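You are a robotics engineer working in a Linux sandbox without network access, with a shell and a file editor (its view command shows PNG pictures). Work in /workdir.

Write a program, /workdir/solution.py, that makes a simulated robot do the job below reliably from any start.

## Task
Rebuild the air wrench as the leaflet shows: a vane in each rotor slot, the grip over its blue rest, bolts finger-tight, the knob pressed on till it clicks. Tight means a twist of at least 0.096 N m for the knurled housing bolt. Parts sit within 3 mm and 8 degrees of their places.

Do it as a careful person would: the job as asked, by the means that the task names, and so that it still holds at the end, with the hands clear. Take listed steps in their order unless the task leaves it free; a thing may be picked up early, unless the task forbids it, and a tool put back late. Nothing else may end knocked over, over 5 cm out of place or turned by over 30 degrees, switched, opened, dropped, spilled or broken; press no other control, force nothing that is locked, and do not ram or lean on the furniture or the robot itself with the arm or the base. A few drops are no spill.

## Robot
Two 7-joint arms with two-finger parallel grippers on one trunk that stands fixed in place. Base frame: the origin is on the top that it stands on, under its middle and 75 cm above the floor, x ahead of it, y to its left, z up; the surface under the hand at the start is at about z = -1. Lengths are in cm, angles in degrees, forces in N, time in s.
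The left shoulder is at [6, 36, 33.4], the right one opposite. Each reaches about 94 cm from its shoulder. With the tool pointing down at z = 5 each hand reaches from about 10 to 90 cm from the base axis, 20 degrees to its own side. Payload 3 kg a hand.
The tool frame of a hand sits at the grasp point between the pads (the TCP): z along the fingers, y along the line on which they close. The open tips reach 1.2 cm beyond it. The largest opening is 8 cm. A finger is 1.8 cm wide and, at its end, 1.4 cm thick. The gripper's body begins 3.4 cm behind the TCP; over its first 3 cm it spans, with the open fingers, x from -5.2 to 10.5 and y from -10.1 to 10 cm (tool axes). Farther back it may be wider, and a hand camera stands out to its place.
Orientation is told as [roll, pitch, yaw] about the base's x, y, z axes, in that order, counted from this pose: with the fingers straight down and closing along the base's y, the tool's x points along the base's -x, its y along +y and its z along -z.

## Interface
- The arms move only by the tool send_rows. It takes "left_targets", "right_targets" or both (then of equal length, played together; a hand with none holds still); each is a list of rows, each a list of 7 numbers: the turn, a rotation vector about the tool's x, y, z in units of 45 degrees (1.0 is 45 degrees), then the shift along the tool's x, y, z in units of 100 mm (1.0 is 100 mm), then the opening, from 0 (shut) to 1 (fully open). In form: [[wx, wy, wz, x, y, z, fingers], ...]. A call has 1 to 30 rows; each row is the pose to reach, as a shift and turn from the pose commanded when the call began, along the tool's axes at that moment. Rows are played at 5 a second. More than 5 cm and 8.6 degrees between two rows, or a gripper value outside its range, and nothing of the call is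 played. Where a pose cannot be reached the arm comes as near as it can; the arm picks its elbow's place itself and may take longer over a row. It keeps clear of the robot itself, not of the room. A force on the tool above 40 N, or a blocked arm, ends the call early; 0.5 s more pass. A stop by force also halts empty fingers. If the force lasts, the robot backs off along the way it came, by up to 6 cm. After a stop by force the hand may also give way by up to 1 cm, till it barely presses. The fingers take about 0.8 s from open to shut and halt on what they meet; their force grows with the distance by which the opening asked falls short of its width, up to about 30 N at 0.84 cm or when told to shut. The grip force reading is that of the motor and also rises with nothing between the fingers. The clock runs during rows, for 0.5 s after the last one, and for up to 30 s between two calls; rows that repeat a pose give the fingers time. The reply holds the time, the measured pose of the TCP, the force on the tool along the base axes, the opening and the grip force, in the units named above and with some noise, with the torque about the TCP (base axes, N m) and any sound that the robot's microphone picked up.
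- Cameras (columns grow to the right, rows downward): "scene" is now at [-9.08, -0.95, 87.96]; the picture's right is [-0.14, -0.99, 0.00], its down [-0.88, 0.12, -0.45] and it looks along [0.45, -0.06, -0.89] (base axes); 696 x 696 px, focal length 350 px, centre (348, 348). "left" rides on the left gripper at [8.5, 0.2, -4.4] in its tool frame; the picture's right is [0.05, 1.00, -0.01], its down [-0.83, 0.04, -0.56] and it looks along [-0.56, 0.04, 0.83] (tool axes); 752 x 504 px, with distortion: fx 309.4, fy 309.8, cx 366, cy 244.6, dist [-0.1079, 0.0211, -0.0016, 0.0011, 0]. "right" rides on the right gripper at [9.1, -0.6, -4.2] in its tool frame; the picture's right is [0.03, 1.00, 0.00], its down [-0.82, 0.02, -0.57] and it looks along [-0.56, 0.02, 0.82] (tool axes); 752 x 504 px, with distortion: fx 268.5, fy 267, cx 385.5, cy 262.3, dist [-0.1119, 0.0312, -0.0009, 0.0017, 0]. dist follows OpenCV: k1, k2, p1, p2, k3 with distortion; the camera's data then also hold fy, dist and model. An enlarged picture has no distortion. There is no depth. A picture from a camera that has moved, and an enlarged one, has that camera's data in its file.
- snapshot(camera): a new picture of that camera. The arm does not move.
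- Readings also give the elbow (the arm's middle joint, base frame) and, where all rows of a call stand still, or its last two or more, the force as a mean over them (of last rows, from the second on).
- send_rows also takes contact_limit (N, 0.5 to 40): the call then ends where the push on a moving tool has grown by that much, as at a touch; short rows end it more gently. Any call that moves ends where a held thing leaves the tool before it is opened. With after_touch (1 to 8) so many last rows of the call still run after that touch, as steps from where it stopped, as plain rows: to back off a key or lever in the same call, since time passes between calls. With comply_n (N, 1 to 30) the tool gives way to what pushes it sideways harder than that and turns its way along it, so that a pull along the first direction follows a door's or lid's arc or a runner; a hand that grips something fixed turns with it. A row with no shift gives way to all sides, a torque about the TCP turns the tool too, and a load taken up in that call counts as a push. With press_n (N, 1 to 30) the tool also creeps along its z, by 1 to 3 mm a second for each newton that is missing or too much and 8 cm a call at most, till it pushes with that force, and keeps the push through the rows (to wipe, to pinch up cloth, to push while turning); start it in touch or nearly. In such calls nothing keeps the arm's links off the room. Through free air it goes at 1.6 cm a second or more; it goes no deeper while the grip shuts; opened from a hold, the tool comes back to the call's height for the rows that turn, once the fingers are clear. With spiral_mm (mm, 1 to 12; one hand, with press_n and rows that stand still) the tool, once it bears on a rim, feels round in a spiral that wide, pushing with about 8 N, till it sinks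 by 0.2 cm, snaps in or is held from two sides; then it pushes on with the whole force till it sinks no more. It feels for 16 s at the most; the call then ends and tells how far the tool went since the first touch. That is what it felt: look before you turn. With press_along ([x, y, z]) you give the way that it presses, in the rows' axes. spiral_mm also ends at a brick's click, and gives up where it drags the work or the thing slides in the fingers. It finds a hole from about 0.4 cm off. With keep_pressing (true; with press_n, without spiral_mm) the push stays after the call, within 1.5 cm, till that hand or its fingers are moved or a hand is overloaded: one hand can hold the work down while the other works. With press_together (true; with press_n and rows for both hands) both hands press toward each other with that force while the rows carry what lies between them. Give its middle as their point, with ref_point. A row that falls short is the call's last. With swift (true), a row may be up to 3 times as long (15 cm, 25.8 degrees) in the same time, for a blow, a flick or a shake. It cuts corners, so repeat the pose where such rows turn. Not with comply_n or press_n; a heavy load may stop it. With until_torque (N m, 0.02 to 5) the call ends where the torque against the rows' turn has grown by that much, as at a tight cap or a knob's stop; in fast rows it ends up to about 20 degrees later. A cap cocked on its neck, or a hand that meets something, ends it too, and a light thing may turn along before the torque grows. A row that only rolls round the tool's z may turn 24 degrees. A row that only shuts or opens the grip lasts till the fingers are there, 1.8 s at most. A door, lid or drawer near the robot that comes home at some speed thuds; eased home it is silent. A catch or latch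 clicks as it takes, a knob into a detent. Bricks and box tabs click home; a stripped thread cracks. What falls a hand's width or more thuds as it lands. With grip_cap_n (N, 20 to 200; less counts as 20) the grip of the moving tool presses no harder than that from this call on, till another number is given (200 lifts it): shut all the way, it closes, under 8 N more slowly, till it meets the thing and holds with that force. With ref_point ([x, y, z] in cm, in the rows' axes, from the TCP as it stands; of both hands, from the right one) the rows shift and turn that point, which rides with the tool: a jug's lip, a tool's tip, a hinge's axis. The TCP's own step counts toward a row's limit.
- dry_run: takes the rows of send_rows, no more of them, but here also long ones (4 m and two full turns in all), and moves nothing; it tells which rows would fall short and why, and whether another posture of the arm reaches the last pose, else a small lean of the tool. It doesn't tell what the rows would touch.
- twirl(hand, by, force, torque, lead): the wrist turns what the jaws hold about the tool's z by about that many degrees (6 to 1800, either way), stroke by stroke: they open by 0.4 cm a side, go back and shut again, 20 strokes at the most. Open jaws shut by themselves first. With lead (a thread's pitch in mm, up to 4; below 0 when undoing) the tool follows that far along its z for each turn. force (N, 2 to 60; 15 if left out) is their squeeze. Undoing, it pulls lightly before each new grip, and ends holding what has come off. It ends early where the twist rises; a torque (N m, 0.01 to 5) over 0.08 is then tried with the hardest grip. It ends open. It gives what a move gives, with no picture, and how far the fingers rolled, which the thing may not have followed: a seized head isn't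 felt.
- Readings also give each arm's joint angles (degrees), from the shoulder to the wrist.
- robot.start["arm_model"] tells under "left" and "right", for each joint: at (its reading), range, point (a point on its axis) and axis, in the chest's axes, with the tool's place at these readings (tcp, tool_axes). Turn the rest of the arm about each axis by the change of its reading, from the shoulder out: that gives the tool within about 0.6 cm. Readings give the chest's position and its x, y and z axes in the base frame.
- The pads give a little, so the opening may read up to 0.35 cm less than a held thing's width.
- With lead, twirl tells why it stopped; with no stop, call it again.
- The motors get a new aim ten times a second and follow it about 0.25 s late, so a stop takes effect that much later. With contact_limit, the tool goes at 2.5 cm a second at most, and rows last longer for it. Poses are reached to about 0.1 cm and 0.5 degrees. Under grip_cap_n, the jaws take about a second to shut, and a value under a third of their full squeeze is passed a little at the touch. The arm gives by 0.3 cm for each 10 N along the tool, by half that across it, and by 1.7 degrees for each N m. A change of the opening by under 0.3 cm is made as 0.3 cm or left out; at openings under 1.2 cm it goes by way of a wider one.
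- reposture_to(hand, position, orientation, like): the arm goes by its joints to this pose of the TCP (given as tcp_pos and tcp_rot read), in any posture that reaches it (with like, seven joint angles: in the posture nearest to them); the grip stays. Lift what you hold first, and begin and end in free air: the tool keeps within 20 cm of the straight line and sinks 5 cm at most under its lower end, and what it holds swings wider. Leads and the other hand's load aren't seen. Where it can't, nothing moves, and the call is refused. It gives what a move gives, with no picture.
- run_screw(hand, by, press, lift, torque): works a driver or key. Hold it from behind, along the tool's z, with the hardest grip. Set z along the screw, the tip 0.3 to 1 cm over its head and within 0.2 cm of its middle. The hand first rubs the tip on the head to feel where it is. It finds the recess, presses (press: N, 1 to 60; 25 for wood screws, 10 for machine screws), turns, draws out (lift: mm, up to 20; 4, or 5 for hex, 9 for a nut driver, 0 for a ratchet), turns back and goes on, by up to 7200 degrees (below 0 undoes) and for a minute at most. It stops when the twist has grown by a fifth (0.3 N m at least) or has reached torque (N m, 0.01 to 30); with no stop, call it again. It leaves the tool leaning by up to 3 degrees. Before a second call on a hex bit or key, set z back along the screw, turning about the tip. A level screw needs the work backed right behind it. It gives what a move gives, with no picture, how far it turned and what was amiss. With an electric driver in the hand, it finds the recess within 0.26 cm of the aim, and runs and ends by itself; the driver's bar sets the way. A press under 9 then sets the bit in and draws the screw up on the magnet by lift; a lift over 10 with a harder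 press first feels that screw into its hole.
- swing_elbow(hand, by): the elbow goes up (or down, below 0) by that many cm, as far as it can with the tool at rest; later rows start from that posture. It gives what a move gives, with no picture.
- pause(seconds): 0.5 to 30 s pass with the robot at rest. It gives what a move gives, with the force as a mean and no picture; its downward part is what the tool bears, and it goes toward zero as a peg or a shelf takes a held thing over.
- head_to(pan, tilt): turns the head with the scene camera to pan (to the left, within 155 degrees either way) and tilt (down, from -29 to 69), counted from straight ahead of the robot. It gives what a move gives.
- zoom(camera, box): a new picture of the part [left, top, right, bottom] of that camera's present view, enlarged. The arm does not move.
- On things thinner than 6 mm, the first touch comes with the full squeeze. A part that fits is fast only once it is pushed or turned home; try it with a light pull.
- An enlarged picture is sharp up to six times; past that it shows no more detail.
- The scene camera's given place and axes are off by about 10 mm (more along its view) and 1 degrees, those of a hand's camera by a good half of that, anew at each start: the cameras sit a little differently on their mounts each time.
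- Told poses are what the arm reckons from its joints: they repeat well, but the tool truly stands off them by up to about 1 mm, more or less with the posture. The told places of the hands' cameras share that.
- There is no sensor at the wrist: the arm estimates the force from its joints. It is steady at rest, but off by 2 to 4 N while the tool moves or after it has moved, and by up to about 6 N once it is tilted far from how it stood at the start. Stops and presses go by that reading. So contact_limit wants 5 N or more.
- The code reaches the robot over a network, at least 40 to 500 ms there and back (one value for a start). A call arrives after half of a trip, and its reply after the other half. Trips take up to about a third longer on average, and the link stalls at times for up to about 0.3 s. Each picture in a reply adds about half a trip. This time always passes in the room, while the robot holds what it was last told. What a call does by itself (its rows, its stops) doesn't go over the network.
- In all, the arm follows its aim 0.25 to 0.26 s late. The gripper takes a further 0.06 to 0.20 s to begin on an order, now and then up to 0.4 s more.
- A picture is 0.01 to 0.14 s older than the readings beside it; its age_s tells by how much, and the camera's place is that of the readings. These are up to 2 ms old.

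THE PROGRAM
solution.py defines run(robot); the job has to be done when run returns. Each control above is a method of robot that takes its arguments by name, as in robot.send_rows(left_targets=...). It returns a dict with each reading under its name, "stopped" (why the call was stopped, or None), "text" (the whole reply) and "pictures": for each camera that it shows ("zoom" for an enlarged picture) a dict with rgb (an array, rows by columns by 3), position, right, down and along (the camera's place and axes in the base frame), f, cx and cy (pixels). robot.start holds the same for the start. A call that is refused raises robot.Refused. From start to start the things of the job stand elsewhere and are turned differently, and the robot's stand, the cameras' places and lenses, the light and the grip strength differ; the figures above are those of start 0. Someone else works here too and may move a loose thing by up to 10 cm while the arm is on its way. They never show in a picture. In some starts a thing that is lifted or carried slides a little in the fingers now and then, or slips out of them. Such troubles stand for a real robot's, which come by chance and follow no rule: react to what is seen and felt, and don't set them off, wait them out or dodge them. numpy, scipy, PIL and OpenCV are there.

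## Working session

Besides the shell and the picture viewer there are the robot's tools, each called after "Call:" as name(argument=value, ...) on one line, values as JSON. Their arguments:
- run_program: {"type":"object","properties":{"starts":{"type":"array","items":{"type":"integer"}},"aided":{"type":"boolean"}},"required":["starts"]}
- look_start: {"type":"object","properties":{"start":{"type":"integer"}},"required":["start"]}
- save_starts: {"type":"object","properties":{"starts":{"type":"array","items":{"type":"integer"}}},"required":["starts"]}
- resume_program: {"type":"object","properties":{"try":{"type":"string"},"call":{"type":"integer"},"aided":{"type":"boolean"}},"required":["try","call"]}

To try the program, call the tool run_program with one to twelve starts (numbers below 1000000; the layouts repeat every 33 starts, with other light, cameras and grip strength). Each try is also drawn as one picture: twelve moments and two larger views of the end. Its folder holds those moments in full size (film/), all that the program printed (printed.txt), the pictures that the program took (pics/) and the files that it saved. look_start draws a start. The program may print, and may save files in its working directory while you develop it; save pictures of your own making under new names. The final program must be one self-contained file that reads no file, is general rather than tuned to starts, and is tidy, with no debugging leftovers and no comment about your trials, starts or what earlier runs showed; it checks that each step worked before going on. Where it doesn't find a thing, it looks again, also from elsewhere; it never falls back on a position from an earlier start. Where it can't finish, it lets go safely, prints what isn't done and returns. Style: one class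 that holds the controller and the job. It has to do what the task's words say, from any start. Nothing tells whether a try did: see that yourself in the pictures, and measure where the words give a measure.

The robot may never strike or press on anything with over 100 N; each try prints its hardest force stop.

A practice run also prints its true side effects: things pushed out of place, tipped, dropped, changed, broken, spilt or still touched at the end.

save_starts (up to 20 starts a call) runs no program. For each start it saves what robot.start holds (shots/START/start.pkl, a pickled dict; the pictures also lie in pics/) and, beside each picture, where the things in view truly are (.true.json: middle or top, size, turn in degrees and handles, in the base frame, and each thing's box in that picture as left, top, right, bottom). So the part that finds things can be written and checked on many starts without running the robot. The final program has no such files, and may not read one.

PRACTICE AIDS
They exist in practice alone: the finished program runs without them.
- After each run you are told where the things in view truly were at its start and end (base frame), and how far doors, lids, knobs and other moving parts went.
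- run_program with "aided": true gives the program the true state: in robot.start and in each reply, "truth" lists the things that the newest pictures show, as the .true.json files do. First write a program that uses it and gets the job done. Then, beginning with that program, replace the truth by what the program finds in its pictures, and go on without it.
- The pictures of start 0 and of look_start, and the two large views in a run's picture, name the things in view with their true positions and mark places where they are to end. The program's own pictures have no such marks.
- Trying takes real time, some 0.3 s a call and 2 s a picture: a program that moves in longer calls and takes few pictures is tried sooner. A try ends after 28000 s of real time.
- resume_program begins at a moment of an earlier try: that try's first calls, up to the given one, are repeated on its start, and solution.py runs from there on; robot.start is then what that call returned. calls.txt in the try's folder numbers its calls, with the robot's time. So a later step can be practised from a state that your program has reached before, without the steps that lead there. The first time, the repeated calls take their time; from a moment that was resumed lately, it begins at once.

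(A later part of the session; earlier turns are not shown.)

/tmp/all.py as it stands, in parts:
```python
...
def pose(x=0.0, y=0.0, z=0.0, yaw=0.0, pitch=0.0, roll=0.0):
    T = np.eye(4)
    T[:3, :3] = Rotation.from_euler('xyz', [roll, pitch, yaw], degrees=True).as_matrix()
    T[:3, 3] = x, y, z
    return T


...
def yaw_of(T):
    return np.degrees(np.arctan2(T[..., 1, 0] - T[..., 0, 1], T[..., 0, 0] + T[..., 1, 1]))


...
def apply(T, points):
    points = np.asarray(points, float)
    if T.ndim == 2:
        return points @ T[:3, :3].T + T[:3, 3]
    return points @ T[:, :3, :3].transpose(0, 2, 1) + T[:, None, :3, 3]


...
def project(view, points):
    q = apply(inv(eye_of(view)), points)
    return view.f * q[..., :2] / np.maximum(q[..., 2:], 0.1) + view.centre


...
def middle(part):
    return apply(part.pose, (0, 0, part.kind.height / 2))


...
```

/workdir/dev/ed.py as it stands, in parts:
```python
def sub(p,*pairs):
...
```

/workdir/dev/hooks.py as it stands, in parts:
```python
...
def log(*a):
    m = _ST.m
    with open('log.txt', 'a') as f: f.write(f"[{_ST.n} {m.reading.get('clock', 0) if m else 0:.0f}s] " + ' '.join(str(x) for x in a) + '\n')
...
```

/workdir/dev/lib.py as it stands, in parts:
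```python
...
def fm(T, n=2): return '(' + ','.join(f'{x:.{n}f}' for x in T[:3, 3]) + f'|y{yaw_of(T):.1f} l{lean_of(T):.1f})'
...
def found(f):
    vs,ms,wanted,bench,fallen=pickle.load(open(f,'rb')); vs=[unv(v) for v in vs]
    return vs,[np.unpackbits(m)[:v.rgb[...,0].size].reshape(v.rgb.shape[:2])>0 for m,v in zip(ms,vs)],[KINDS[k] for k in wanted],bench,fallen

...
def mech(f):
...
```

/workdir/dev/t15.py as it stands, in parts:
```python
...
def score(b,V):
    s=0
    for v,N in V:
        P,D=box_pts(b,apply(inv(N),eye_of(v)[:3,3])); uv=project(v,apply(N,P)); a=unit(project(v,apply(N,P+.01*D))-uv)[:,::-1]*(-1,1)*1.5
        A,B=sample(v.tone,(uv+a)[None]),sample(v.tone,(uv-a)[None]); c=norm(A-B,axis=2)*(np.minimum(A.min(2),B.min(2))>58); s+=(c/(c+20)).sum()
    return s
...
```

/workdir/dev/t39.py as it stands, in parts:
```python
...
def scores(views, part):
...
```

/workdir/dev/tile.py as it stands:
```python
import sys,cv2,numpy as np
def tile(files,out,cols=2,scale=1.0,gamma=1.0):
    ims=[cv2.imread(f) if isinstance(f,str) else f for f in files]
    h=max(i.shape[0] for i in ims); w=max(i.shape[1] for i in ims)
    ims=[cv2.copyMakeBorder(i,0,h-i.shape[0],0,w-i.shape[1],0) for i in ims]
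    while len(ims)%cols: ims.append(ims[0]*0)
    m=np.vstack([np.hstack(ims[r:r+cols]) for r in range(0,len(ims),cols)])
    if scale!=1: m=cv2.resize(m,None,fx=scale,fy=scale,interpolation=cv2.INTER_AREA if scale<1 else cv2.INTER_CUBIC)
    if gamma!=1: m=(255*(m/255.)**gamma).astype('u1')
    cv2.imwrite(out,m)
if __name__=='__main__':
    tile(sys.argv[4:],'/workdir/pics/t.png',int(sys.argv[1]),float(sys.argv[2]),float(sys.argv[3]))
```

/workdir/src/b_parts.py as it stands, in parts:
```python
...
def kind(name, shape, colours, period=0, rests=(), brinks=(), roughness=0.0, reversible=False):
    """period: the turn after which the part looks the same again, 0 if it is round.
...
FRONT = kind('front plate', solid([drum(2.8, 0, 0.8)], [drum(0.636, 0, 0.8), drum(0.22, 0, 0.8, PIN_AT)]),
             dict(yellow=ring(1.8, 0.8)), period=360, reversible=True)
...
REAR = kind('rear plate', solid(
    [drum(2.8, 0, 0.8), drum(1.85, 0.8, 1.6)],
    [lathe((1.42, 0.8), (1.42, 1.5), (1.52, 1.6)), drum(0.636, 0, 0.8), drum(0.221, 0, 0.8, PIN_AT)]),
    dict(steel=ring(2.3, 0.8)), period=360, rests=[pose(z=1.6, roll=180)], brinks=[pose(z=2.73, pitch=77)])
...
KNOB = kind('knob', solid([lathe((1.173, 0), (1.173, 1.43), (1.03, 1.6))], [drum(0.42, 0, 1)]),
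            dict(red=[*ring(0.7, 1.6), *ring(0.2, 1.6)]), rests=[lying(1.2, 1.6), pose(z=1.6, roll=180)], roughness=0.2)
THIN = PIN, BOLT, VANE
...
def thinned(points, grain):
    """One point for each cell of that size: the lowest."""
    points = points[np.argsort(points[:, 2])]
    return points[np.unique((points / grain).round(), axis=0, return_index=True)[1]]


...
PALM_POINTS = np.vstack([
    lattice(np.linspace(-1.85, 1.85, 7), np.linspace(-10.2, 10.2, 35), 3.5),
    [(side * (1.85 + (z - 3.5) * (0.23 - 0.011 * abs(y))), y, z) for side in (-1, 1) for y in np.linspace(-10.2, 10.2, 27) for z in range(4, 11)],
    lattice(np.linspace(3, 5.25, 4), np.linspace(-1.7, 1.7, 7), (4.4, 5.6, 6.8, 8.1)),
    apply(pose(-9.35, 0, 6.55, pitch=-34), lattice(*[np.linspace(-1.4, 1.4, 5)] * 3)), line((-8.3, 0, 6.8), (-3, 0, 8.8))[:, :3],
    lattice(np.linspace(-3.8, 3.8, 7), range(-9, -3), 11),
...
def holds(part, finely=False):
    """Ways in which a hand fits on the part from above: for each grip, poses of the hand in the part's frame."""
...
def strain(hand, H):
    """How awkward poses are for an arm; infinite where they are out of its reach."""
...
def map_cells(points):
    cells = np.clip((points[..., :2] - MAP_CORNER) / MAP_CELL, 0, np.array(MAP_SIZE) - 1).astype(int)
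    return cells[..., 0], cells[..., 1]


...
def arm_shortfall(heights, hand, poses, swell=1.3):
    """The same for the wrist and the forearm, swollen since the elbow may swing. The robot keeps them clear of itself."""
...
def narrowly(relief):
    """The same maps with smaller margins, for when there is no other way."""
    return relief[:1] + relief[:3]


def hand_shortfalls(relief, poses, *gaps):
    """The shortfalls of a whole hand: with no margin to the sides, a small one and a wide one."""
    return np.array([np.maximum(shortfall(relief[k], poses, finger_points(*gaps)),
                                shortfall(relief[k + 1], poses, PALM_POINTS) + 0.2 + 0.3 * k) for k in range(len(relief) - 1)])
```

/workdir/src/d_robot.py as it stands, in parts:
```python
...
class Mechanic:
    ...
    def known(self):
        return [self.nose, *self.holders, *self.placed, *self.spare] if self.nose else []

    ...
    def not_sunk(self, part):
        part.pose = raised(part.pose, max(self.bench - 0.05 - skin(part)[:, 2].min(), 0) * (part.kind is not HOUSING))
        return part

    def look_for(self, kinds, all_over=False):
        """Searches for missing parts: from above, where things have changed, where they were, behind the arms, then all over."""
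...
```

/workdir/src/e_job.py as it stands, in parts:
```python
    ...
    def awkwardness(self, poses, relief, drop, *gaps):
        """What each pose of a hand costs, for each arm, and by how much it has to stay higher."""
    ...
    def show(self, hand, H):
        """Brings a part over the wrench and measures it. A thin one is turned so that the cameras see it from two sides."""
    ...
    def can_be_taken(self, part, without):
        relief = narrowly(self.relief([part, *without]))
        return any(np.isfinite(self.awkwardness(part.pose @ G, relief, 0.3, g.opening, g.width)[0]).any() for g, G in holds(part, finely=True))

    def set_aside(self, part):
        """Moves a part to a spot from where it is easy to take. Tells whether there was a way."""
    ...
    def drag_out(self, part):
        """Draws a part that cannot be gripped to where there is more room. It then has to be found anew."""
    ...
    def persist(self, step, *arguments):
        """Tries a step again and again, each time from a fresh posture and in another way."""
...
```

```bash
cd /workdir; sed -n 595,630p src/e_job.py; cd dev; cat build.py lib.py ed.py; ls; export OMP_NUM_THREADS=1; python3 t39.py | cut -c1-90
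```

```text
    def tighten(self, bolt):
        """Runs a bolt down, with the fingers above the cover's hub. Then it turns it on with a deep grip until it bears the twist."""
        head, cover_top = apply(bolt.pose, (0, 0, 8.9)), self.nose.pose[2, 3] + 7.2
        x, y, _ = head - self.nose.pose[:3, 3]
        pinches = [(hand, pose(*head[:2], cover_top + 1.45, np.degrees(np.arctan2(y, x)) + a)) for hand in self.hands for a in (0, 180)]
        hand, deep = min(pinches, key=lambda pinch: 4 * strain(*pinch) + (pinch[0].post is not None))
        self.watch(self.other(hand))

        def go_to(H):
            if not self.travel(hand, raised(H, 3), gap=2.4) or not self.move(hand, H, pace=0.5, contact_limit=TOUCH):
                raise LookupError('the fingers did not get to the bolt')
            self.steady(hand, H, head)

        for _ in range(7):
            go_to(raised(deep, 1))
            self.reading = self.robot.twirl(hand=hand.name, by=600, force=15, lead=BOLT_LEAD)
            hand.aim, hand.gap = self.measured(hand), 2.4
            if self.reading['stopped']:
                break
        go_to(deep)
        stops = 0
        for torque in np.linspace(*BOLT_TWISTS, 8):
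            self.move(hand, deep @ pose(yaw=25))
            self.move(hand, hand.aim, gap=0)
            self.send(hand, [deep @ pose(yaw=a) for a in range(23, -26, -2)], until_torque=float(torque))
            stops += 'torque' in (self.reading['stopped'] or '')
            self.move(hand, hand.aim, gap=2.4)
            if stops == 2:
                break
        self.move(hand, raised(deep, 3), raised(deep, 6), pace=1.5)
        if not self.measure_seated(hand, bolt, pose(*head[:2], cover_top - 8)) or stops < 2:
            raise LookupError('a bolt is not tight')
        self.tight.append(bolt)

    def withdraw(self):
"""build.py [test file|-] [state pkl] ; build.py final"""
import sys,glob,zlib,base64
s=''.join(open(f).read() for f in sorted(glob.glob('/workdir/src/*_*.py')))
if sys.argv[1:2]!=['final']:
    s+=open('/workdir/dev/hooks.py').read()
    blob=base64.b64encode(zlib.compress(open(sys.argv[2],'rb').read())) if len(sys.argv)>2 else None
    s+=f'_BLOB={blob!r}\n'+(open(sys.argv[1]).read() if sys.argv[1:] and sys.argv[1]!='-' else 'def _test(m): m.work()\n')
    s+='''
def run(robot):
    robot = _Robot(robot)
    try: _test(_restore(robot, _BLOB) if _BLOB else Mechanic(robot))
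    except Exception: log(_tb.format_exc()); print('EXC')
    log('END wall', round(_time.time() - _ST.t0), 'cpu', round(_time.process_time()))
'''
compile(s,'s','exec'); open('/workdir/solution.py','w').write(s); print(len(s.splitlines()),'lines')
import glob,pickle,json,time,sys
_src=''.join(open(f).read() for f in sorted(glob.glob('/workdir/src/[a-y]_*.py'))); open('/tmp/all.py','w').write(_src); exec(compile(_src,'/tmp/all.py','exec'))
from tile import tile
def load(name,mount=None):
    d=pickle.load(open(name+'.pkl','rb')); p=d['pic']; rgb=cv2.imread(name+'.png')[...,::-1].copy()
    return make_view(rgb,p['f'],(p['cx']-.5,p['cy']-.5),camera_pose(p),mount or Record(pose=np.eye(4)))
def truth(i):
    out=[]
    for f in sorted(glob.glob(f'/workdir/shots/{i}/pics/*.true.json')):
        d=json.load(open(f))
        for t in (d if isinstance(d,list) else d.get('things',d)):
            if not any(t['centre']==o['centre'] for o in out): out.append(t)
    return out
def survey(i):
    v=stitch([load(f'/workdir/runs/007_start{i}/t{j}{k}') for j in range(2) for k in range(4)])
    h,w=v.rgb.shape[:2]; v.grey=np.median(v.rgb[h//4:h*3//4,w//4:w*3//4].reshape(-1,3),0); return v
def draw(view,parts,hiders=(),im=None,col=(0,255,0),label=False):
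    if im is None: im=(255*(view.rgb[...,::-1]/255.)**.75).astype('u1').copy()
    for part in parts:
        P,_=seen_edges(part.kind.shape,part.pose,eye_of(view)[:3,3],[h for h in hiders if h is not part]); P=P[P[:,2]>part.buried]
        for p in project(view,P):
            if abs(p).max()<1e4: cv2.circle(im,tuple(int(c) for c in np.round(p*16)),12,col,-1,cv2.LINE_AA,4)
        if label: cv2.putText(im,f'{part.kind.name[:3]}{part.score:.2f}',tuple(int(c) for c in project(view,part.pose[:3,3])),0,.5,(0,255,255),1,cv2.LINE_AA)
    return im
def zooms(run): return sorted(glob.glob(f'/workdir/runs/{run}/pics/*_zoom.png'),key=lambda f:int(f.split('/')[-1].split('_')[0]))
def pic(f,mount=None):
    p=json.load(open(f[:-4]+'.json')); rgb=cv2.imread(f)[...,::-1].copy()
    return make_view(rgb,p['f'],(p['cx']-.5,p['cy']-.5),camera_pose(p),mount or Record(pose=np.eye(4)))
def unv(d): return make_view(cv2.imdecode(d['png'],1),d['f'],d['centre'],d['told'],Record(pose=d['mount']))
KINDS={k.name:k for k in (*ORDER,NOSE,FINGER,PALM,RACK,BLOCK)}
def fm(T, n=2): return '(' + ','.join(f'{x:.{n}f}' for x in T[:3, 3]) + f'|y{yaw_of(T):.1f} l{lean_of(T):.1f})'
def fd(T): return '(' + ','.join(f'{x:.2f}' for x in T[:3, 3]) + '|' + ','.join(f'{x:.1f}' for x in turn_of(T)) + ')'
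def unp(p): return Record(kind=KINDS[p['kind']],pose=p['pose'],buried=p['buried'],**p['rest'])
def work(f,raw=False):
    d=pickle.load(open(f,'rb')); vs=[unv(v) for v in d['views']]; hs=[unp(p) for p in d['hiders']]
    if raw:
        for v,w in zip(vs,d['views']): v.told.pose=w['raw']
    return vs,hs,d['H']
def found(f):
    vs,ms,wanted,bench,fallen=pickle.load(open(f,'rb')); vs=[unv(v) for v in vs]
    return vs,[np.unpackbits(m)[:v.rgb[...,0].size].reshape(v.rgb.shape[:2])>0 for m,v in zip(ms,vs)],[KINDS[k] for k in wanted],bench,fallen

def shrink(v,P,n=55):
    k=min(1,n*apply(inv(eye_of(v)),P)[2]/v.f); w=make_view(cv2.resize(v.rgb,None,fx=k,fy=k,interpolation=cv2.INTER_AREA),v.f*k,(v.centre+.5)*k-.5,v.told.pose,v.mount); return w
def mech(f):
    d=f if isinstance(f,dict) else pickle.load(open(sorted(glob.glob(f))[0],'rb')); m=Mechanic.__new__(Mechanic)
    m.bench, m.leaflet, m.wood, m.nose = d['bench'], d['leaflet'], d['wood'].astype(float), unp(d['nose'])
    m.spare, m.placed = [unp(p) for p in d['spare']], [unp(p) for p in d['placed']]
    m.holders=[unp(p) for p in d.get('furniture',[])]; m.refuted=[]; m.tried_starts=[]; m.tried_drags=[]; m.tried_posts=[]; m.tried_ways=[]; m.lost=[unp(p) for p in d.get('lost',[])]
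    if not m.holders:
        m.holders = [make_part(k, m.nose.pose @ pose(x, y, -NOSE_HEIGHT)) for k, x, y in ((RACK, -7, -11.95), (BLOCK, 22, -11))]
        x, y, _ = apply(inv(m.nose.pose), m.wood).T; m.wood = m.wood[(y > -7) | (y < -16)]
    cams = [Record(**c) for c in d['cams']]; m.hands, m.head = cams[:2], cams[2]; return m
def opts(m,part,goal,n=4,relief=None):
    t=time.time(); o=m.options(part,goal,relief or m.relief([part])); print(part.kind.name,len(o),'options %.1fs'%(time.time()-t))
    for w in o[:n]: print('  ',w.hand.name, f'cost {w.cost:.1f} w{w.grip.width} pick', fm(w.pick, 1), 'put', fm(w.put, 1), f'lift {w.lift:.2f}')
    return o
def mapim(m,part=None,H=None,gap=4):
    r=m.relief([part])[0]; im=cv2.applyColorMap(np.clip((r-m.bench)*16,0,255).astype('u1'),cv2.COLORMAP_JET)
    if part is not None: im[map_cells(apply(part.pose,part.kind.shape.edges[:,:3]))]=255
    if H is not None: im[map_cells(apply(H,np.vstack([PALM_POINTS[PALM_POINTS[:,2]<11],finger_points(gap)])))]=(255,0,255)
    return im[::-1,::-1][90:600,180:1020]

def stray(m,vs,kind):
    """runs scan_spot on stored views; returns the best candidate whatever its score"""
    g=globals(); old=g['find_stray']; out=[]
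    def fs(*a): r=old(*a); out.extend(r); return []
    g['find_stray']=fs; m.two_views=lambda *a:vs; m.missing=lambda:[kind]
    try: m.scan_spot((0,0),[kind])
    finally: g['find_stray']=old
    return out
def sub(p,*pairs):
    p='/workdir/'+{'a':'src/a_geometry.py','b':'src/b_parts.py','c':'src/c_vision.py','d':'src/d_robot.py','e':'src/e_job.py','h':'dev/hooks.py'}[p]
    s=open(p).read()
    for a,b in zip(pairs[::2],pairs[1::2]):
        if isinstance(a,tuple):
            assert s.count(a[0])==1,(a,s.count(a[0])); i=s.index(a[0]); j=s.index(a[1],i) if a[1] else len(s); s=s[:i]+(b[:-len(a[1])] if a[1] and b.endswith(a[1]) else b)+s[j:]
        else:
            assert s.count(a)==1,(a,s.count(a)); s=s.replace(a,b)
    open(p,'w').write(s)
TH.pkl
an
at
base0.py
build.py
e1.py
e10.py
e11.py
e12.py
e13.py
e14.py
e15.py
e16.py
e17.py
e18.py
e2.py
e3.py
e4.py
e5.py
e6.py
e7.py
e8.py
e9.py
ed.py
geo.py
hooks.py
lean.pkl
lg
lib.py
m1.py
m2.py
m3.py
m4.py
m5.py
m6.py
nose0.pkl
scene_true.pkl
seg
st.py
t1.py
t10.py
t11.py
t12.py
t13.py
t14.py
t15.py
t16.py
t17.py
t18.py
t19.py
t2.py
t20.py
t21.py
t22.py
t23.py
t24.py
t25.py
t26.py
t27.py
t28.py
t29.py
t3.py
t30.py
t31.py
t32.py
t33.py
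t34.py
t35.py
t36.py
t37.py
t38.py
t39.py
t4.py
t5.py
t6.py
t7.py
t8.py
t9.py
tile.py
tr
x1.py
x10.py
x11.py
x2.py
x3.py
x4.py
x5.py
x6.py
x7.py
x8.py
x9.py
038_start13/c0239.pkl fron [0.64 0.89] 1.52 next 0.39 chg 0
038_start13/c0365.pkl cyli [0.84 0.83] 1.67 next 0.61 chg 0
038_start13/c0737.pkl rear [0.48 0.88] 1.36 next 0.46 chg -0
038_start14/c0264.pkl fron [0.91 0.87] 1.78 next 0.37 chg 0
038_start14/c0424.pkl cyli [0.85 0.87] 1.72 next 0.68 chg -0
038_start14/c0772.pkl rear [0.   0.83] 0.83 next 0.43 chg 0
038_start14/c0799.pkl rear [0.84 0.84] 1.68 next 0.96 chg 0
038_start15/c0402.pkl fron [0.92 0.86] 1.78 next 0.23 chg -0
038_start15/c0887.pkl cyli [0.93 0.91] 1.83 next 0.70 chg -0
038_start15/c1272.pkl rear [0.8 0.9] 1.70 next 0.81 chg -0
038_start17/c0370.pkl fron [0.37 0.1 ] 0.47 next 0.39 chg 0
038_start17/c0398.pkl fron [0.73 0.82] 1.55 next 0.53 chg -0
038_start17/c0524.pkl cyli [0.83 0.85] 1.69 next 0.57 chg -0
038_start17/c0906.pkl rear [0.89 0.81] 1.69 next 0.57 chg 0
038_start17/c1142.pkl rear [0.78 0.87] 1.65 next 0.54 chg -0
038_start19/c0330.pkl fron [0.88 0.92] 1.79 next 0.31 chg -1
038_start19/c0471.pkl cyli [0.92 0.94] 1.87 next 1.17 chg -0
038_start19/c0878.pkl rear [0.44 0.9 ] 1.35 next 0.43 chg -0
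038_start19/c1200.pkl rear [0.82 0.79] 1.61 next 0.68 chg -0
038_start19/c1238.pkl rear [0.79 0.86] 1.65 next 0.54 chg 0
039_start14/c0142.pkl rear [0.   0.52] 0.52 next 0.49 chg 41
039_start14/c0148.pkl rear [0.5  0.56] 1.06 next 0.87 chg -1
```

```bash
cd /workdir/dev; cat > e19.py <<'EOF'
from ed import sub
sub('c','''    """Turns a round part about its axis to where its holes or slots show."""''','''    """Turns a round part about its axis to where its holes or slots show, and notes how clearly they do."""''',
'''    score = 0
    for view in views:
        uv = project(view, P)''','''    scores = []
    for view in views:
        uv = project(view, P)''',
'''        score = score + (contrast / (contrast + 15)).mean(1)
    part.pose = turns[np.argmax(score)]''','''        scores.append((contrast / (contrast + 15)).mean(1))
    best = np.argmax(sum(scores))
    part.pose, part.clarity = turns[best], max(score[best] for score in scores)''',
'''buried=-np.inf, support=0.0, score=0.0)''','''buried=-np.inf, support=0.0, score=0.0, clarity=1.0)''')
sub('e','''        if found:
            part.pose, part.support = self.not_sunk(found[0]).pose, found[0].support
        return bool(found)''','''        for seen in found[:1]:
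            if kind in (FRONT, REAR) and seen.clarity < 0.65:
                seen.pose = seen.pose @ pose(yaw=yaw_of(inv(seen.pose) @ part.pose))
            part.pose, part.support = self.not_sunk(seen).pose, seen.support
        return bool(found)''')
EOF
python3 e19.py; cat x8.py x10.py; ./tr 039_start17 | head -30 | cut -c1-220; grep -n "" ../runs/039_start17/calls.txt | sed -n 84,92p | cut -c1-150
```

```text
def _test(m):
    global PARKING
    PARKING = PARKING[:6]
    m.persist(m.install, ORDER[len(m.placed)])
def _test(m):
    global PARKING, _CAP
    PARKING = PARKING[:5]; _CAP = 1200
    m.persist(m.get_to_know_the_bench); _dump(m)
    near = min(m.spare, key=lambda p: min(norm((middle(p) - h.shoulder)[:2]) for h in m.hands))
    kind = near.kind if near.kind is KNOB else max(m.spare, key=lambda p: middle(p)[0]).kind
    def step():
        m.look_for([kind], all_over=True)
        try:
            if not m.set_aside([p for p in m.spare if p.kind is kind][0]): raise LookupError('no way')
        except LookupError as e: log('TROUBLE', e); raise
    m.persist(step)
## 039_start17 init [215 336s] END wall 434 cpu 175
   init @88 aside-knob noway aside-knob noway aside-knob noway aside-knob noway aside-knob noway FAIL no way
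84:84 161.7 s send_rows
85:85 165.1 s send_rows
86:86 165.2 s zoom
87:87 165.4 s zoom
88:88 165.5 s zoom
89:89 172.2 s dry_run
90:90 176.6 s send_rows
91:91 176.9 s dry_run
92:92 179.1 s dry_run
```

```bash
cd /workdir/dev; cat > x12.py <<'EOF'
def _test(m):
    global PARKING, _CAP
    PARKING = PARKING[:6]; _CAP = 900
    def step():
        m.look_for([KNOB], all_over=True)
        knob = [p for p in m.spare if p.kind is KNOB][0]
        try:
            if not m.set_aside(knob):
                m.drag_out(knob)
                raise LookupError('no way')
        except LookupError as e: log('TROUBLE', e); raise
    m.persist(step)
EOF
python3 build.py x12.py ../runs/039_start17/s00_165.1.pkl
```

```text
2239 lines
```

Call:
resume_program(try="039_start17", call=88)

```text
start 17: the program ran to its end; ended at 372 s after 132 calls; force stops 0; side effects: none; picture: runs/041_start17/film.png
truly, at the start (base frame, cm): motor bearing middle [43.0, 6.0, -0.5], turned -92.0 degrees; brass front plate middle [29.3, 46.4, -0.5], turned 32.0 degrees; slotted rotor middle [52.9, -21.0, 3.1], turned -33.0 degrees; dark motor cylinder middle [42.4, 32.5, 1.3], turned 98.0 degrees; silver rear plate middle [15.2, 4.8, -0.1], turned -40.0 degrees; motor bearing middle [27.7, 10.6, -0.5], turned 70.0 degrees; teal wrench housing middle [29.9, -39.0, 1.9], turned 83.0 degrees; black back cover middle [49.7, -32.6, 0.4], turned 108.0 degrees; knurled housing bolt middle [23.2, -22.6, 4.0], turned -94.0 degrees; knurled housing bolt middle [23.0, -26.6, 4.0], turned -94.0 degrees; knurled housing bolt middle [22.7, -30.6, 4.0], turned -94.0 degrees; red power knob middle [16.6, 33.9, -0.1], turned -84.0 degrees; leaflet middle [59.1, 9.3, 12.2], turned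 -85.0 degrees
truly, at the end (base frame, cm): motor bearing middle [43.0, 6.0, -0.5], turned -92.0 degrees; brass front plate middle [29.3, 46.4, -0.5], turned 32.0 degrees; slotted rotor middle [52.9, -21.0, 3.1], turned -33.0 degrees; dark motor cylinder middle [42.4, 32.5, 1.3], turned 98.0 degrees; rotor vane middle [24.8, 18.8, 1.8], turned -17.0 degrees; rotor vane middle [24.5, 13.2, 1.8], turned -4.0 degrees; rotor vane middle [24.3, 9.8, 1.8], turned -4.0 degrees; rotor vane middle [24.0, 6.3, 1.8], turned -4.0 degrees; rotor vane middle [23.8, 2.8, 1.8], turned -4.0 degrees; rotor vane middle [23.6, -0.7, 1.8], turned -4.0 degrees; silver rear plate middle [15.2, 4.8, -0.1], turned -40.0 degrees; motor bearing middle [27.7, 10.6, -0.5], turned 70.0 degrees; teal wrench housing middle [29.9, -39.0, 1.9], turned 83.0 degrees; black back cover middle [49.7, -32.6, 0.4], turned 108.0 degrees; knurled housing bolt middle [23.2, -22.6, 4.0], turned -94.0 degrees; knurled housing bolt middle [23.0, -26.6, 4.0], turned -94.0 degrees
EXC
```

```bash
cd /workdir/dev; grep -v "  dry" ../runs/041_start17/log.txt | cut -c1-260 | tail -40; grep -c "  dry" ../runs/041_start17/log.txt; grep "  dry" ../runs/041_start17/log.txt | tail -8 | cut -c1-250
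```

```text
[126 220s] ASIDE knob
[126 220s] NOTE drags 693 [[-32.6, -21.8, -6.1], [-32.6, -21.8, -4.5]] ('left', 8, '(-28.08,-22.58,-3.09|y60.0 l60.0)', [-5.4, 5.4, -0.0])
[148 260s]   push 3N left 0.06: -3.48/1 -4.29/3 -4.33/-1 xy [-37.48 -22.36] F [ 2. -1.  3.]
[152 271s] TROUBLE the knob has been drawn into the open
[157 278s]    reposture_to right {'hand': 'right', 'position': [51.97293723448887, -26.228150531565312, 40.0], 'orientation': [0, 0, 31.999999999999993], 'like': [12, -10, 0, 120, 0, 65, -20]} [51.94, -26.18, 39.96] F [1.0, 0.1, 0.8] gap 8.0 None 
[162 286s]    reposture_to left {'hand': 'left', 'position': [51.97293723448887, 26.228150531565312, 40.0], 'orientation': [0, 0, -31.999999999999993], 'like': [12, -10, 0, 120, 0, 65, -20]} [51.97, 26.24, 39.96] F [-0.5, -0.8, -1.8] gap 8.0 None 
[170 288s] find_parts 9 None hou(30.7,-32.4,-0.7|y82.5 l10.1)0.77 cov(49.5,-32.8,-0.9|y107.9 l0.7)0.56 cyl(42.5,32.7,-0.9|y97.9 l0.5)0.75 fro(29.5,46.8,-0.8|y31.6 l1.3)0.69 rea(15.1,4.9,-0.9|y-40.4 l0.4)0.67 bea(27.7,10.7,-0.9|y-0.0 l0.2)0.66 bea(43.0,6.1,-0.9
[170 288s] ASIDE knob
[170 288s] NOTE drags 0 [[-32.5, -22.0, -6.1], [-32.5, -22.0, -4.5]]
[170 288s] TROUBLE no way
[174 309s]    reposture_to right {'hand': 'right', 'position': [50.1655531769377, -52.07494673630643, 40.0], 'orientation': [0, 0, 0.0], 'like': [-20, -10, 0, 120, 0, 65, -20]} [50.14, -52.06, 40.03] F [2.1, 0.9, 0.2] gap 8.0 None 
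[178 315s]    reposture_to left {'hand': 'left', 'position': [50.1655531769377, 52.07494673630643, 40.0], 'orientation': [0, 0, 0.0], 'like': [-20, -10, 0, 120, 0, 65, -20]} [50.14, 52.04, 39.97] F [0.4, -0.7, -0.7] gap 8.0 None 
[186 316s] find_parts 9 None hou(30.7,-32.4,-0.7|y82.5 l10.1)0.70 cov(49.5,-32.8,-0.9|y107.9 l0.8)0.57 cyl(42.6,32.7,-0.9|y97.9 l0.4)0.76 rea(15.1,4.9,-0.9|y-40.5 l0.4)0.67 bea(27.7,10.6,-0.9|y-0.0 l0.1)0.61 bea(43.0,6.1,-0.9|y-0.0 l0.0)0.53 kno(15.9,34.2,-0.9
[186 316s] ASIDE knob
[186 316s] NOTE drags 0 [[-32.5, -22.0, -6.1], [-32.5, -22.0, -4.5]]
[186 316s] TROUBLE no way
[190 333s]    reposture_to right {'hand': 'right', 'position': [25.863058301812874, -78.59646599072255, 40.0], 'orientation': [0, 0, -45.00000000000001], 'like': [-65, -10, 0, 120, 0, 65, -20]} [25.83, -78.59, 40.02] F [0.9, 0.7, -0.6] gap 8.0 None 
[194 340s]    reposture_to left {'hand': 'left', 'position': [25.863058301812874, 78.59646599072255, 40.0], 'orientation': [0, 0, 45.00000000000001], 'like': [-65, -10, 0, 120, 0, 65, -20]} [25.87, 78.55, 40.0] F [1.6, -1.5, 0.3] gap 8.0 None 
[202 342s] find_parts 9 None hou(30.7,-32.4,-0.7|y82.5 l10.1)0.62 cov(49.5,-32.8,-0.9|y107.9 l0.8)0.55 cyl(42.6,32.7,-0.9|y97.8 l0.4)0.75 rea(15.1,4.9,-0.9|y-40.6 l0.4)0.67 bea(27.7,10.6,-0.9|y-0.0 l0.2)0.64 bea(43.0,6.1,-0.9|y0.0 l0.1)0.54 kno(15.9,34.2,-0.9|
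[202 342s] ASIDE knob
[202 342s] NOTE drags 0 [[-32.5, -22.0, -6.1], [-32.5, -22.0, -4.5]]
[202 342s] TROUBLE no way
[207 359s]    reposture_to right {'hand': 'right', 'position': [51.97293723448887, -26.228150531565312, 40.0], 'orientation': [0, 0, 31.999999999999993], 'like': [12, -10, 0, 120, 0, 65, -20]} [51.96, -26.24, 39.98] F [2.4, 0.8, 1.2] gap 8.0 None 
[212 368s]    reposture_to left {'hand': 'left', 'position': [51.97293723448887, 26.228150531565312, 40.0], 'orientation': [0, 0, -31.999999999999993], 'like': [12, -10, 0, 120, 0, 65, -20]} [51.95, 26.27, 39.98] F [-0.7, -0.2, 0.4] gap 8.0 None 
[220 370s] find_parts 9 None hou(30.7,-32.4,-0.7|y82.5 l10.2)0.77 cov(49.5,-32.8,-0.9|y107.9 l0.7)0.55 cyl(42.6,32.7,-0.9|y97.9 l0.5)0.74 fro(29.5,46.8,-0.8|y31.6 l1.3)0.70 rea(15.1,4.9,-0.9|y-40.5 l0.5)0.67 bea(27.7,10.6,-0.9|y-0.0 l0.1)0.66 bea(43.0,6.1,-0.9
[220 370s] ASIDE knob
[220 370s] NOTE drags 0 [[-32.5, -22.0, -6.1], [-32.5, -22.0, -4.5]]
[220 370s] TROUBLE no way
[220 370s] Traceback (most recent call last):
  File "solution.py", line 2237, in run
    try: _test(_restore(robot, _BLOB) if _BLOB else Mechanic(robot))
         ~~~~~^^^^^^^^^^^^^^^^^^^^^^^^^^^^^^^^^^^^^^^^^^^^^^^^^^^^^^
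  File "solution.py", line 2233, in _test
    m.persist(step)
    ~~~~~~~~~^^^^^^
  File "solution.py", line 2073, in persist
    raise RuntimeError(troubles[-1])
RuntimeError: no way

[220 370s] END wall 213 cpu 70
6
[127 220s]   dry left left hand would fall short: row 12 (row 12: the arm would meet the robot's body; short by 10.3 cm and 0.0 degrees; no clear posture reaches the last pose from here)
[128 220s]   dry left left hand would fall short: row 12 (row 12: the arm would meet the robot's body; short by 10.3 cm and 0.0 degrees; no clear posture reaches the last pose from here)
[129 220s]   dry left left hand would fall short: row 12 (row 12: the arm would meet the robot's body; short by 10.4 cm and 0.0 degrees; no clear posture reaches the last pose from here)
[130 220s]   dry left left hand would fall short: row 7 (row 7: the arm would meet the robot's body; short by 10.3 cm and 0.0 degrees; no clear posture reaches the last pose from here; it does with the tool turned by [-8.0
[131 220s]   dry left left hand would fall short: row 7 (row 7: the arm would meet the robot's body; short by 10.3 cm and 0.0 degrees; no clear posture reaches the last pose from here; it does with the tool turned by [-8.0
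[132 220s]   dry left left hand would fall short: row 7 (row 7: the arm would meet the robot's body; short by 10.3 cm and 0.0 degrees; no clear posture reaches the last pose from here; it does with the tool turned by [-8.0
```

```bash
cd /workdir/dev; cat > e20.py <<'EOF'
from ed import sub
sub('b','''                      for tilt in tilts for shift in shifts]
''','''                      for tilt in tilts for shift in shifts]
            tilted += [pose(pitch=tilt) @ pose(-0.9, 0, 1.2) for tilt in (50, 55, 58, 61) if finely]
''')
sub('e','''        targets = thinned(points * (1, 1, 0), 0.6 if part.kind in THIN else 1.5)''','''        targets = np.vstack([thinned(points * (1, 1, 0), 0.6 if part.kind in THIN else 1.5), points.mean(0) * (1, 1, 0)])''')
EOF
python3 e20.py; cat > t40.py <<'EOF'
from lib import *
m=mech('../runs/039_start17/s00_165.1.pkl')
k=[p for p in m.spare if p.kind is KNOB][0]; print(fm(k.pose), m.bench)
print(m.can_be_taken(k,[]))
relief=narrowly(m.relief([k]))
for g,G in holds(k,True):
    c=m.awkwardness(k.pose@G,relief,0,g.opening,g.width)[0]
    ok=np.isfinite(c).any(0); print(len(G),ok.sum())
    for T,cc in zip((k.pose@G)[ok],c.T[ok]): print(fm(T),cc.round(1))
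EOF
export OMP_NUM_THREADS=1; python3 t40.py | head -50
```

```text
(16.68,34.08,-0.86|y-0.0 l0.1) -0.8652004163150364
True
11088 1
(17.21,33.98,1.54|y-9.9 l58.0) [10.3  8.1]
```

```bash
cd /workdir/dev; cat > t41.py <<'EOF'
from lib import *
m=mech('../runs/039_start17/s00_165.1.pkl')
k=[p for p in m.spare if p.kind is KNOB][0]
relief=narrowly(m.relief([k]))
for p in m.known(): 
    if norm(middle(p)-middle(k))<35: print(p.kind.name,fm(p.pose))
for tilt in (55,58,61):
  for yaw in range(-50,31,10):
    H=pose(*k.pose[:3,3])@pose(z=1,yaw=yaw)@pose(pitch=tilt)@pose(-.9,0,1.2)
    P=apply(H,PALM_POINTS); d=relief[1][map_cells(P)]-P[:,2]
    print(tilt,yaw,hand_shortfalls(relief,H,3.25,2.35).round(2),PALM_POINTS[d.argmax()].round(1),[round(float(strain(h,H)),1) for h in m.hands],[round(float(arm_shortfall(relief[0],h,H,1)),1) for h in m.hands])
EOF
python3 t41.py; cat ../runs/040_start17/log.txt | cut -c1-200 | head -40
```

```text
rack (24.18,8.07,-0.87|y85.9 l0.0)
cylinder (42.55,32.67,-0.87|y97.9 l0.4)
front plate (29.48,46.79,-0.84|y31.8 l1.2)
rear plate (15.11,4.86,-0.86|y-40.5 l0.5)
bearing (27.69,10.65,-0.87|y-0.0 l0.1)
knob (16.68,34.08,-0.86|y-0.0 l0.1)
vane (24.82,18.82,-0.33|y163.4 l0.1)
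vane (24.05,6.33,-0.21|y-5.5 l0.1)
vane (23.83,2.86,-0.20|y175.0 l0.1)
vane (24.27,9.75,-0.23|y-5.4 l1.2)
vane (24.47,13.36,-0.23|y173.7 l0.7)
55 -50 [15.86 15.86 15.86] [-9.1 -1.4  5. ] [inf, 4.2] [-4.1, -15.4]
55 -40 [15.86 15.86 15.86] [-9.1 -1.4  5. ] [5.5, 4.1] [-4.4, -15.7]
55 -30 [15.13 15.13 15.86] [-9.1 -1.4  5. ] [5.1, 4.0] [-5.5, -16.0]
55 -20 [14.63 14.63 15.13] [-9.7 -1.4  4.6] [4.8, 4.0] [-8.2, -16.3]
55 -10 [ 4.03  4.58 14.88] [-9.7 -1.4  4.6] [4.8, 3.9] [-9.2, -16.0]
55 0 [14.63 14.63 15.13] [-9.7 -0.7  4.6] [5.5, 4.0] [-9.9, -15.2]
55 10 [15.37 15.37 15.86] [-9.1  1.4  5. ] [inf, 4.0] [-11.0, -14.7]
55 20 [15.86 15.86 15.86] [-9.1  1.4  5. ] [inf, 4.1] [-11.6, -14.6]
55 30 [15.86 15.86 15.86] [-9.1  1.4  5. ] [inf, 4.2] [-12.2, -14.0]
58 -50 [15.86 15.86 15.86] [-9.7 -1.4  4.6] [inf, 4.4] [-3.3, -14.4]
58 -40 [15.86 15.86 15.86] [-9.7 -1.4  4.6] [5.9, 4.3] [-3.7, -15.0]
58 -30 [15.1  15.1  15.86] [-9.7 -1.4  4.6] [5.5, 4.3] [-4.9, -15.3]
58 -20 [14.59 14.59 15.1 ] [ 5.2 -1.7  4.4] [5.2, 4.3] [-7.4, -15.6]
58 -10 [-0.08  4.27 14.85] [ 5.2 -1.7  4.4] [5.3, 4.3] [-8.4, -15.3]
58 0 [14.34 14.34 15.1 ] [ 5.2 -1.7  4.4] [6.2, 4.3] [-9.1, -14.5]
58 10 [15.35 15.35 15.86] [-9.7  1.4  4.6] [inf, 4.3] [-10.2, -14.1]
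58 20 [15.86 15.86 15.86] [-9.7  1.4  4.6] [inf, 4.4] [-10.7, -13.9]
58 30 [15.86 15.86 15.86] [-9.7  1.4  4.6] [inf, 4.4] [-11.4, -13.2]
61 -50 [15.86 15.86 15.86] [ 5.2 -1.7  4.4] [inf, 4.8] [-2.6, -13.1]
61 -40 [15.86 15.86 15.86] [ 5.2 -1.7  4.4] [6.3, 4.8] [-3.0, -9.4]
61 -30 [15.08 15.08 15.86] [ 5.2 -1.7  4.4] [5.9, 4.8] [-5.9, -14.6]
61 -20 [14.29 14.29 15.08] [ 5.2 -1.7  4.4] [5.6, 4.8] [-6.6, -14.9]
61 -10 [ 0.29  0.59 14.55] [ 5.2 -1.7  4.4] [5.8, 4.8] [-7.5, -15.1]
61 0 [14.29 14.29 15.08] [ 5.2 -1.7  4.4] [inf, 4.8] [-8.3, -13.8]
61 10 [15.08 15.08 15.86] [ 5.2 -1.7  4.4] [inf, 4.8] [-9.3, -13.4]
61 20 [15.86 15.86 15.86] [ 5.2 -1.7  4.4] [inf, 4.8] [-9.9, -13.1]
61 30 [15.86 15.86 15.86] [ 5.2 -1.7  4.4] [inf, 4.8] [-10.5, -12.5]
[93 174s]   dry right right hand would fall short: row 11, 12, 13 (row 11: the arm would meet the other arm; short by 6.3 cm and 13.0 degrees; no clear posture reaches the last pose from here)
[94 174s]   dry right right hand would fall short: row 11, 12, 13 (row 11: the arm would meet the robot's body; short by 4.9 cm and 11.0 degrees; no clear posture reaches the last pose from here)
[95 174s]   dry right right hand would fall short: row 11, 12, 13 (row 11: the arm would meet the robot's body; short by 4.6 cm and 22.0 degrees; no clear posture reaches the last pose from here)
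[96 174s]   dry right right hand would fall short: row 11, 12, 13 (row 11: the arm would meet the robot's body; short by 4.3 cm and 33.0 degrees; no clear posture reaches the last pose from here)
[97 174s]   dry right right hand would fall short: row 11, 12, 13 (row 11: the arm would meet the robot's body; short by 3.9 cm and 23.0 degrees; no clear posture reaches the last pose from here)
[98 174s]   dry right right hand would fall short: row 11, 12, 13 (row 11: joint 6 at its end (1 is at the shoulder); short by 4.8 cm and 26.0 degrees; no clear posture reaches the last pose from here
[99 174s]   dry right right hand would fall short: row 11, 12, 13 (row 11: the arm would meet the robot's body; short by 3.7 cm and 36.0 degrees; no clear posture reaches the last pose from here; it d
[100 174s]   dry right right hand would fall short: row 11, 12, 13 (row 11: the arm would meet the robot's body; short by 3.5 cm and 33.0 degrees; no clear posture reaches the last pose from here; it 
[101 174s]   dry right right hand would fall short: row 11, 12, 13 (row 11: joint 2, 5 at its end (1 is at the shoulder); short by 4.5 cm and 45.0 degrees; no clear posture reaches the last pose from 
[101 174s] NOTE right -90 0 0:r-2,other arm,6.3 20:r-2,ot's body,4.9 30:r-2,ot's body,4.6 40:r-2,ot's body,4.3 50:r-2,ot's body,3.9 55:r-2,shoulder),4.8 60:r-2,ot's body,3.7[30,0,0] 65:r-2,ot's body,3
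[102 174s]   dry right right hand would fall short: row 11, 12, 13 (row 11: the arm would meet the other arm; short by 6.3 cm and 8.0 degrees; no clear posture reaches the last pose from here)
[103 174s]   dry right right hand would fall short: row 11, 12, 13 (row 11: the arm would meet the robot's body; short by 4.9 cm and 7.0 degrees; no clear posture reaches the last pose from here)
[104 174s]   dry right right hand would fall short: row 11, 12, 13 (row 11: the arm would meet the robot's body; short by 4.4 cm and 0.0 degrees; no clear posture reaches the last pose from here)
[104 174s] NOTE right -90 180 0:r-2,other arm,6.3 20:r-2,ot's body,4.9 30:r-2,ot's body,4.4
[105 174s]   dry right right hand would fall short: row 11, 12, 13 (row 11: the arm would meet the other arm; short by 5.3 cm and 23.0 degrees; no clear posture reaches the last pose from here)
[106 174s]   dry right right hand would fall short: row 11, 12, 13 (row 11: the arm would meet the robot's body; short by 3.7 cm and 21.0 degrees; no clear posture reaches the last pose from here)
[107 174s]   dry right right hand would fall short: row 11, 12, 13 (row 11: the arm would meet the robot's body; short by 1.9 cm and 2.0 degrees; no clear posture reaches the last pose from here)
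[108 174s]   dry right right hand would fall short: row 11, 12, 13 (row 11: the arm would meet the robot's body; short by 1.4 cm and 1.0 degrees; no clear posture reaches the last pose from here)
[109 174s]   dry right right hand would fall short: row 11, 12, 13 (row 11: the arm would meet the robot's body; short by 0.9 cm and 1.0 degrees; no clear posture reaches the last pose from here; it d
[110 174s]   dry right right hand would fall short: row 11, 12, 13 (row 11: the arm would meet the robot's body; short by 0.7 cm and 1.0 degrees; no clear posture reaches the last pose from here; it d
[111 174s]   dry right right hand would fall short: row 11, 12, 13 (row 11: the arm would meet the robot's body; short by 0.6 cm and 1.0 degrees; no clear posture reaches the last pose from here; it d
[112 174s]   dry right right hand would fall short: row 11, 12, 13 (row 11: the arm would meet the robot's body; short by 0.4 cm and 1.0 degrees; no clear posture reaches the last pose from here; it d
[113 174s]   dry right right hand would fall short: row 12, 13 (row 12: the arm would meet the robot's body; short by 2.0 cm and 0.0 degrees; another posture of the arm reaches the last pose)
[113 174s] NOTE right -60 0 0:r-2,other arm,5.3 20:r-2,ot's body,3.7 30:r-2,ot's body,1.9 40:r-2,ot's body,1.4 50:r-2,ot's body,0.9[12,22,16] 55:r-2,ot's body,0.7[6,11,9] 60:r-2,ot's body,0.6[-4,7,13]
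[114 174s]   dry right right hand would fall short: row 11, 12, 13 (row 11: the arm would meet the other arm; short by 5.4 cm and 9.0 degrees; no clear posture reaches the last pose from here)
[115 174s]   dry right right hand would fall short: row 11, 12, 13 (row 11: the arm would meet the robot's body; short by 2.8 cm and 4.0 degrees; no clear posture reaches the last pose from here)
[116 174s]   dry right right hand would fall short: row 11, 12, 13 (row 11: the arm would meet the robot's body; short by 2.2 cm and 3.0 degrees; no clear posture reaches the last pose from here)
[116 174s] NOTE right -60 180 0:r-2,other arm,5.4 20:r-2,ot's body,2.8 30:r-2,ot's body,2.2
[117 174s]   dry right right hand would fall short: row 11, 12, 13 (row 11: the arm would meet the other arm; short by 7.6 cm and 2.0 degrees; no clear posture reaches the last pose from here)
[118 174s]   dry right right hand would fall short: row 11, 12, 13 (row 11: the arm would meet the robot's body; short by 6.0 cm and 2.0 degrees; no clear posture reaches the last pose from here)
[119 174s]   dry right right hand would fall short: row 13 (row 13: the arm would meet the robot's body; short by 5.7 cm and 0.0 degrees; no clear posture reaches the last pose from here; it does with
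[120 174s]   dry right right hand would fall short: row 13 (row 13: the arm would meet the robot's body; short by 5.1 cm and 0.0 degrees; no clear posture reaches the last pose from here; it does with
[121 174s]   dry right right hand would fall short: row 13 (row 13: the arm would meet the robot's body; short by 3.0 cm and 0.0 degrees; no clear posture reaches the last pose from here; it does with
[122 174s]   dry right right hand would fall short: row 13 (row 13: the arm would meet the robot's body; short by 1.2 cm and 0.0 degrees; no clear posture reaches the last pose from here; it does with
[125 174s] NOTE right -30 0 0:r-2,other arm,7.6 20:r-2,ot's body,6.0 30:r0,ot's body,5.7[15,26,0] 40:r0,ot's body,5.1[15,26,0] 50:r0,ot's body,3.0[-1,13,8] 55:r0,ot's body,1.2[0,12,9] 60:OK 65:OK 70:O
[126 174s]   dry right right hand would fall short: row 11, 12, 13 (row 11: the arm would meet the other arm; short by 3.4 cm and 8.0 degrees; no clear posture reaches the last pose from here)
[127 174s]   dry right right hand would fall short: row 11, 12, 13 (row 11: the arm would meet the robot's body; short by 1.8 cm and 6.0 degrees; no clear posture reaches the last pose from here; it d
[128 174s]   dry right right hand would fall short: row 13 (row 13: the arm would meet the robot's body; short by 5.3 cm and 0.0 degrees; no clear posture reaches the last pose from here; it does with
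[128 174s] NOTE right -30 180 0:r-2,other arm,3.4 20:r-2,ot's body,1.8[15,26,0] 30:r0,ot's body,5.3[15,26,0]
[129 174s]   dry right right hand would fall short: row 11, 12, 13 (row 11: the arm would meet the robot's body; short by 9.2 cm and 0.0 degrees; no clear posture reaches the last pose from here)
```

```bash
cd /workdir/dev; grep -n "50, 55, 58, 61" ../src/b_parts.py; grep "NOTE" ../runs/040_start17/log.txt | cut -c1-330; python3 build.py x12.py ../runs/039_start17/s00_165.1.pkl
```

```text
201:            tilted += [pose(pitch=tilt) @ pose(-0.9, 0, 1.2) for tilt in (50, 55, 58, 61) if finely]
[101 174s] NOTE right -90 0 0:r-2,other arm,6.3 20:r-2,ot's body,4.9 30:r-2,ot's body,4.6 40:r-2,ot's body,4.3 50:r-2,ot's body,3.9 55:r-2,shoulder),4.8 60:r-2,ot's body,3.7[30,0,0] 65:r-2,ot's body,3.5[30,0,0] 70:r-2,shoulder),4.5[21,7,20]
[104 174s] NOTE right -90 180 0:r-2,other arm,6.3 20:r-2,ot's body,4.9 30:r-2,ot's body,4.4
[113 174s] NOTE right -60 0 0:r-2,other arm,5.3 20:r-2,ot's body,3.7 30:r-2,ot's body,1.9 40:r-2,ot's body,1.4 50:r-2,ot's body,0.9[12,22,16] 55:r-2,ot's body,0.7[6,11,9] 60:r-2,ot's body,0.6[-4,7,13] 65:r-2,ot's body,0.4[-3,6,14] 70:r-1,ot's body,2.0
[116 174s] NOTE right -60 180 0:r-2,other arm,5.4 20:r-2,ot's body,2.8 30:r-2,ot's body,2.2
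[125 174s] NOTE right -30 0 0:r-2,other arm,7.6 20:r-2,ot's body,6.0 30:r0,ot's body,5.7[15,26,0] 40:r0,ot's body,5.1[15,26,0] 50:r0,ot's body,3.0[-1,13,8] 55:r0,ot's body,1.2[0,12,9] 60:OK 65:OK 70:OK
[128 174s] NOTE right -30 180 0:r-2,other arm,3.4 20:r-2,ot's body,1.8[15,26,0] 30:r0,ot's body,5.3[15,26,0]
[137 174s] NOTE right 0 0 0:r-2,ot's body,9.2 20:r-2,ot's body,5.9 30:r0,ot's body,5.6 40:r0,ot's body,5.1[16,21,-14] 50:r0,ot's body,2.5[14,21,-16] 55:r0,ot's body,0.7[12,21,-17] 60:OK 65:OK 70:r-1,stretched,3.4[4,-11,-10]
[140 174s] NOTE right 0 180 0:r-2,ot's body,5.2 20:r-2,ot's body,1.5[20,21,-7] 30:r0,ot's body,4.2[9,11,-5]
[149 174s] NOTE left -30 0 0:r-3,ot's body,7.1 20:r-2,ot's body,6.7 30:r-2,ot's body,1.7[15,26,0] 40:r-2,shoulder),0.4[-3,26,14] 50:r0,ot's body,3.0[-1,13,8] 55:r0,ot's body,1.2[0,12,9] 60:OK 65:OK 70:OK
[152 174s] NOTE left -30 180 0:r-3,ot's body,7.1 20:r-2,shoulder),8.0[-7,28,7] 30:r-2,shoulder),4.5[-5,28,11]
[161 174s] NOTE left 0 0 0:r-2,shoulder),15.1 20:r-2,ot's body,10.2 30:r-2,ot's body,1.5[0,30,0] 40:r0,shoulder),5.7[-16,21,14] 50:r0,ot's body,2.4[-7,11,8] 55:r0,ot's body,0.7[-6,11,9] 60:OK 65:OK 70:OK
[164 174s] NOTE left 0 180 0:r-3,shoulder),5.2 20:r-2,shoulder),6.9[0,30,0] 30:r-2,shoulder),3.1[0,15,0]
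[173 174s] NOTE left 30 0 0:r-3,ot's body,7.1 20:r-2,ot's body,8.8 30:r-2,ot's body,3.3 40:r0,ot's body,5.6[-15,26,0] 50:r0,ot's body,4.4[-7,13,0] 55:r0,ot's body,3.9[-11,6,9] 60:r0,ot's body,3.6[-10,7,9] 65:OK 70:OK
[176 174s] NOTE left 30 180 0:r-3,ot's body,7.1 20:r-2,ot's body,8.6 30:r-2,ot's body,3.8[-15,26,0]
2240 lines
```

Call:
resume_program(try="039_start17", call=88)

```text
start 17: the program ran to its end; ended at 413 s after 150 calls; force stops 0; side effects: none; picture: runs/042_start17/film.png
truly, at the start (base frame, cm): motor bearing middle [43.0, 6.0, -0.5], turned -92.0 degrees; brass front plate middle [29.3, 46.4, -0.5], turned 32.0 degrees; slotted rotor middle [52.9, -21.0, 3.1], turned -33.0 degrees; dark motor cylinder middle [42.4, 32.5, 1.3], turned 98.0 degrees; silver rear plate middle [15.2, 4.8, -0.1], turned -40.0 degrees; motor bearing middle [27.7, 10.6, -0.5], turned 70.0 degrees; teal wrench housing middle [29.9, -39.0, 1.9], turned 83.0 degrees; black back cover middle [49.7, -32.6, 0.4], turned 108.0 degrees; knurled housing bolt middle [23.2, -22.6, 4.0], turned -94.0 degrees; knurled housing bolt middle [23.0, -26.6, 4.0], turned -94.0 degrees; knurled housing bolt middle [22.7, -30.6, 4.0], turned -94.0 degrees; red power knob middle [16.6, 33.9, -0.1], turned -84.0 degrees; leaflet middle [59.1, 9.3, 12.2], turned -85.0 degrees
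truly, at the end (base frame, cm): motor bearing middle [43.0, 6.0, -0.5], turned -92.0 degrees; brass front plate middle [29.3, 46.4, -0.5], turned 32.0 degrees; slotted rotor middle [52.9, -21.0, 3.1], turned -33.0 degrees; dark motor cylinder middle [42.4, 32.5, 1.3], turned 98.0 degrees; rotor vane middle [24.8, 18.8, 1.8], turned -17.0 degrees; rotor vane middle [24.5, 13.2, 1.8], turned -4.0 degrees; rotor vane middle [24.3, 9.8, 1.8], turned -4.0 degrees; rotor vane middle [24.0, 6.3, 1.8], turned -4.0 degrees; rotor vane middle [23.8, 2.8, 1.8], turned -4.0 degrees; rotor vane middle [23.6, -0.7, 1.8], turned -4.0 degrees; silver rear plate middle [15.2, 4.8, -0.1], turned -40.0 degrees; motor bearing middle [27.7, 10.6, -0.5], turned 70.0 degrees; teal wrench housing middle [29.9, -39.0, 1.9], turned 83.0 degrees; black back cover middle [49.7, -32.6, 0.4], turned 108.0 degrees; knurled housing bolt middle [23.2, -22.6, 4.0], turned -94.0 degrees; knurled housing bolt middle [23.0, -26.6, 4.0], turned -94.0 degrees
EXC
```

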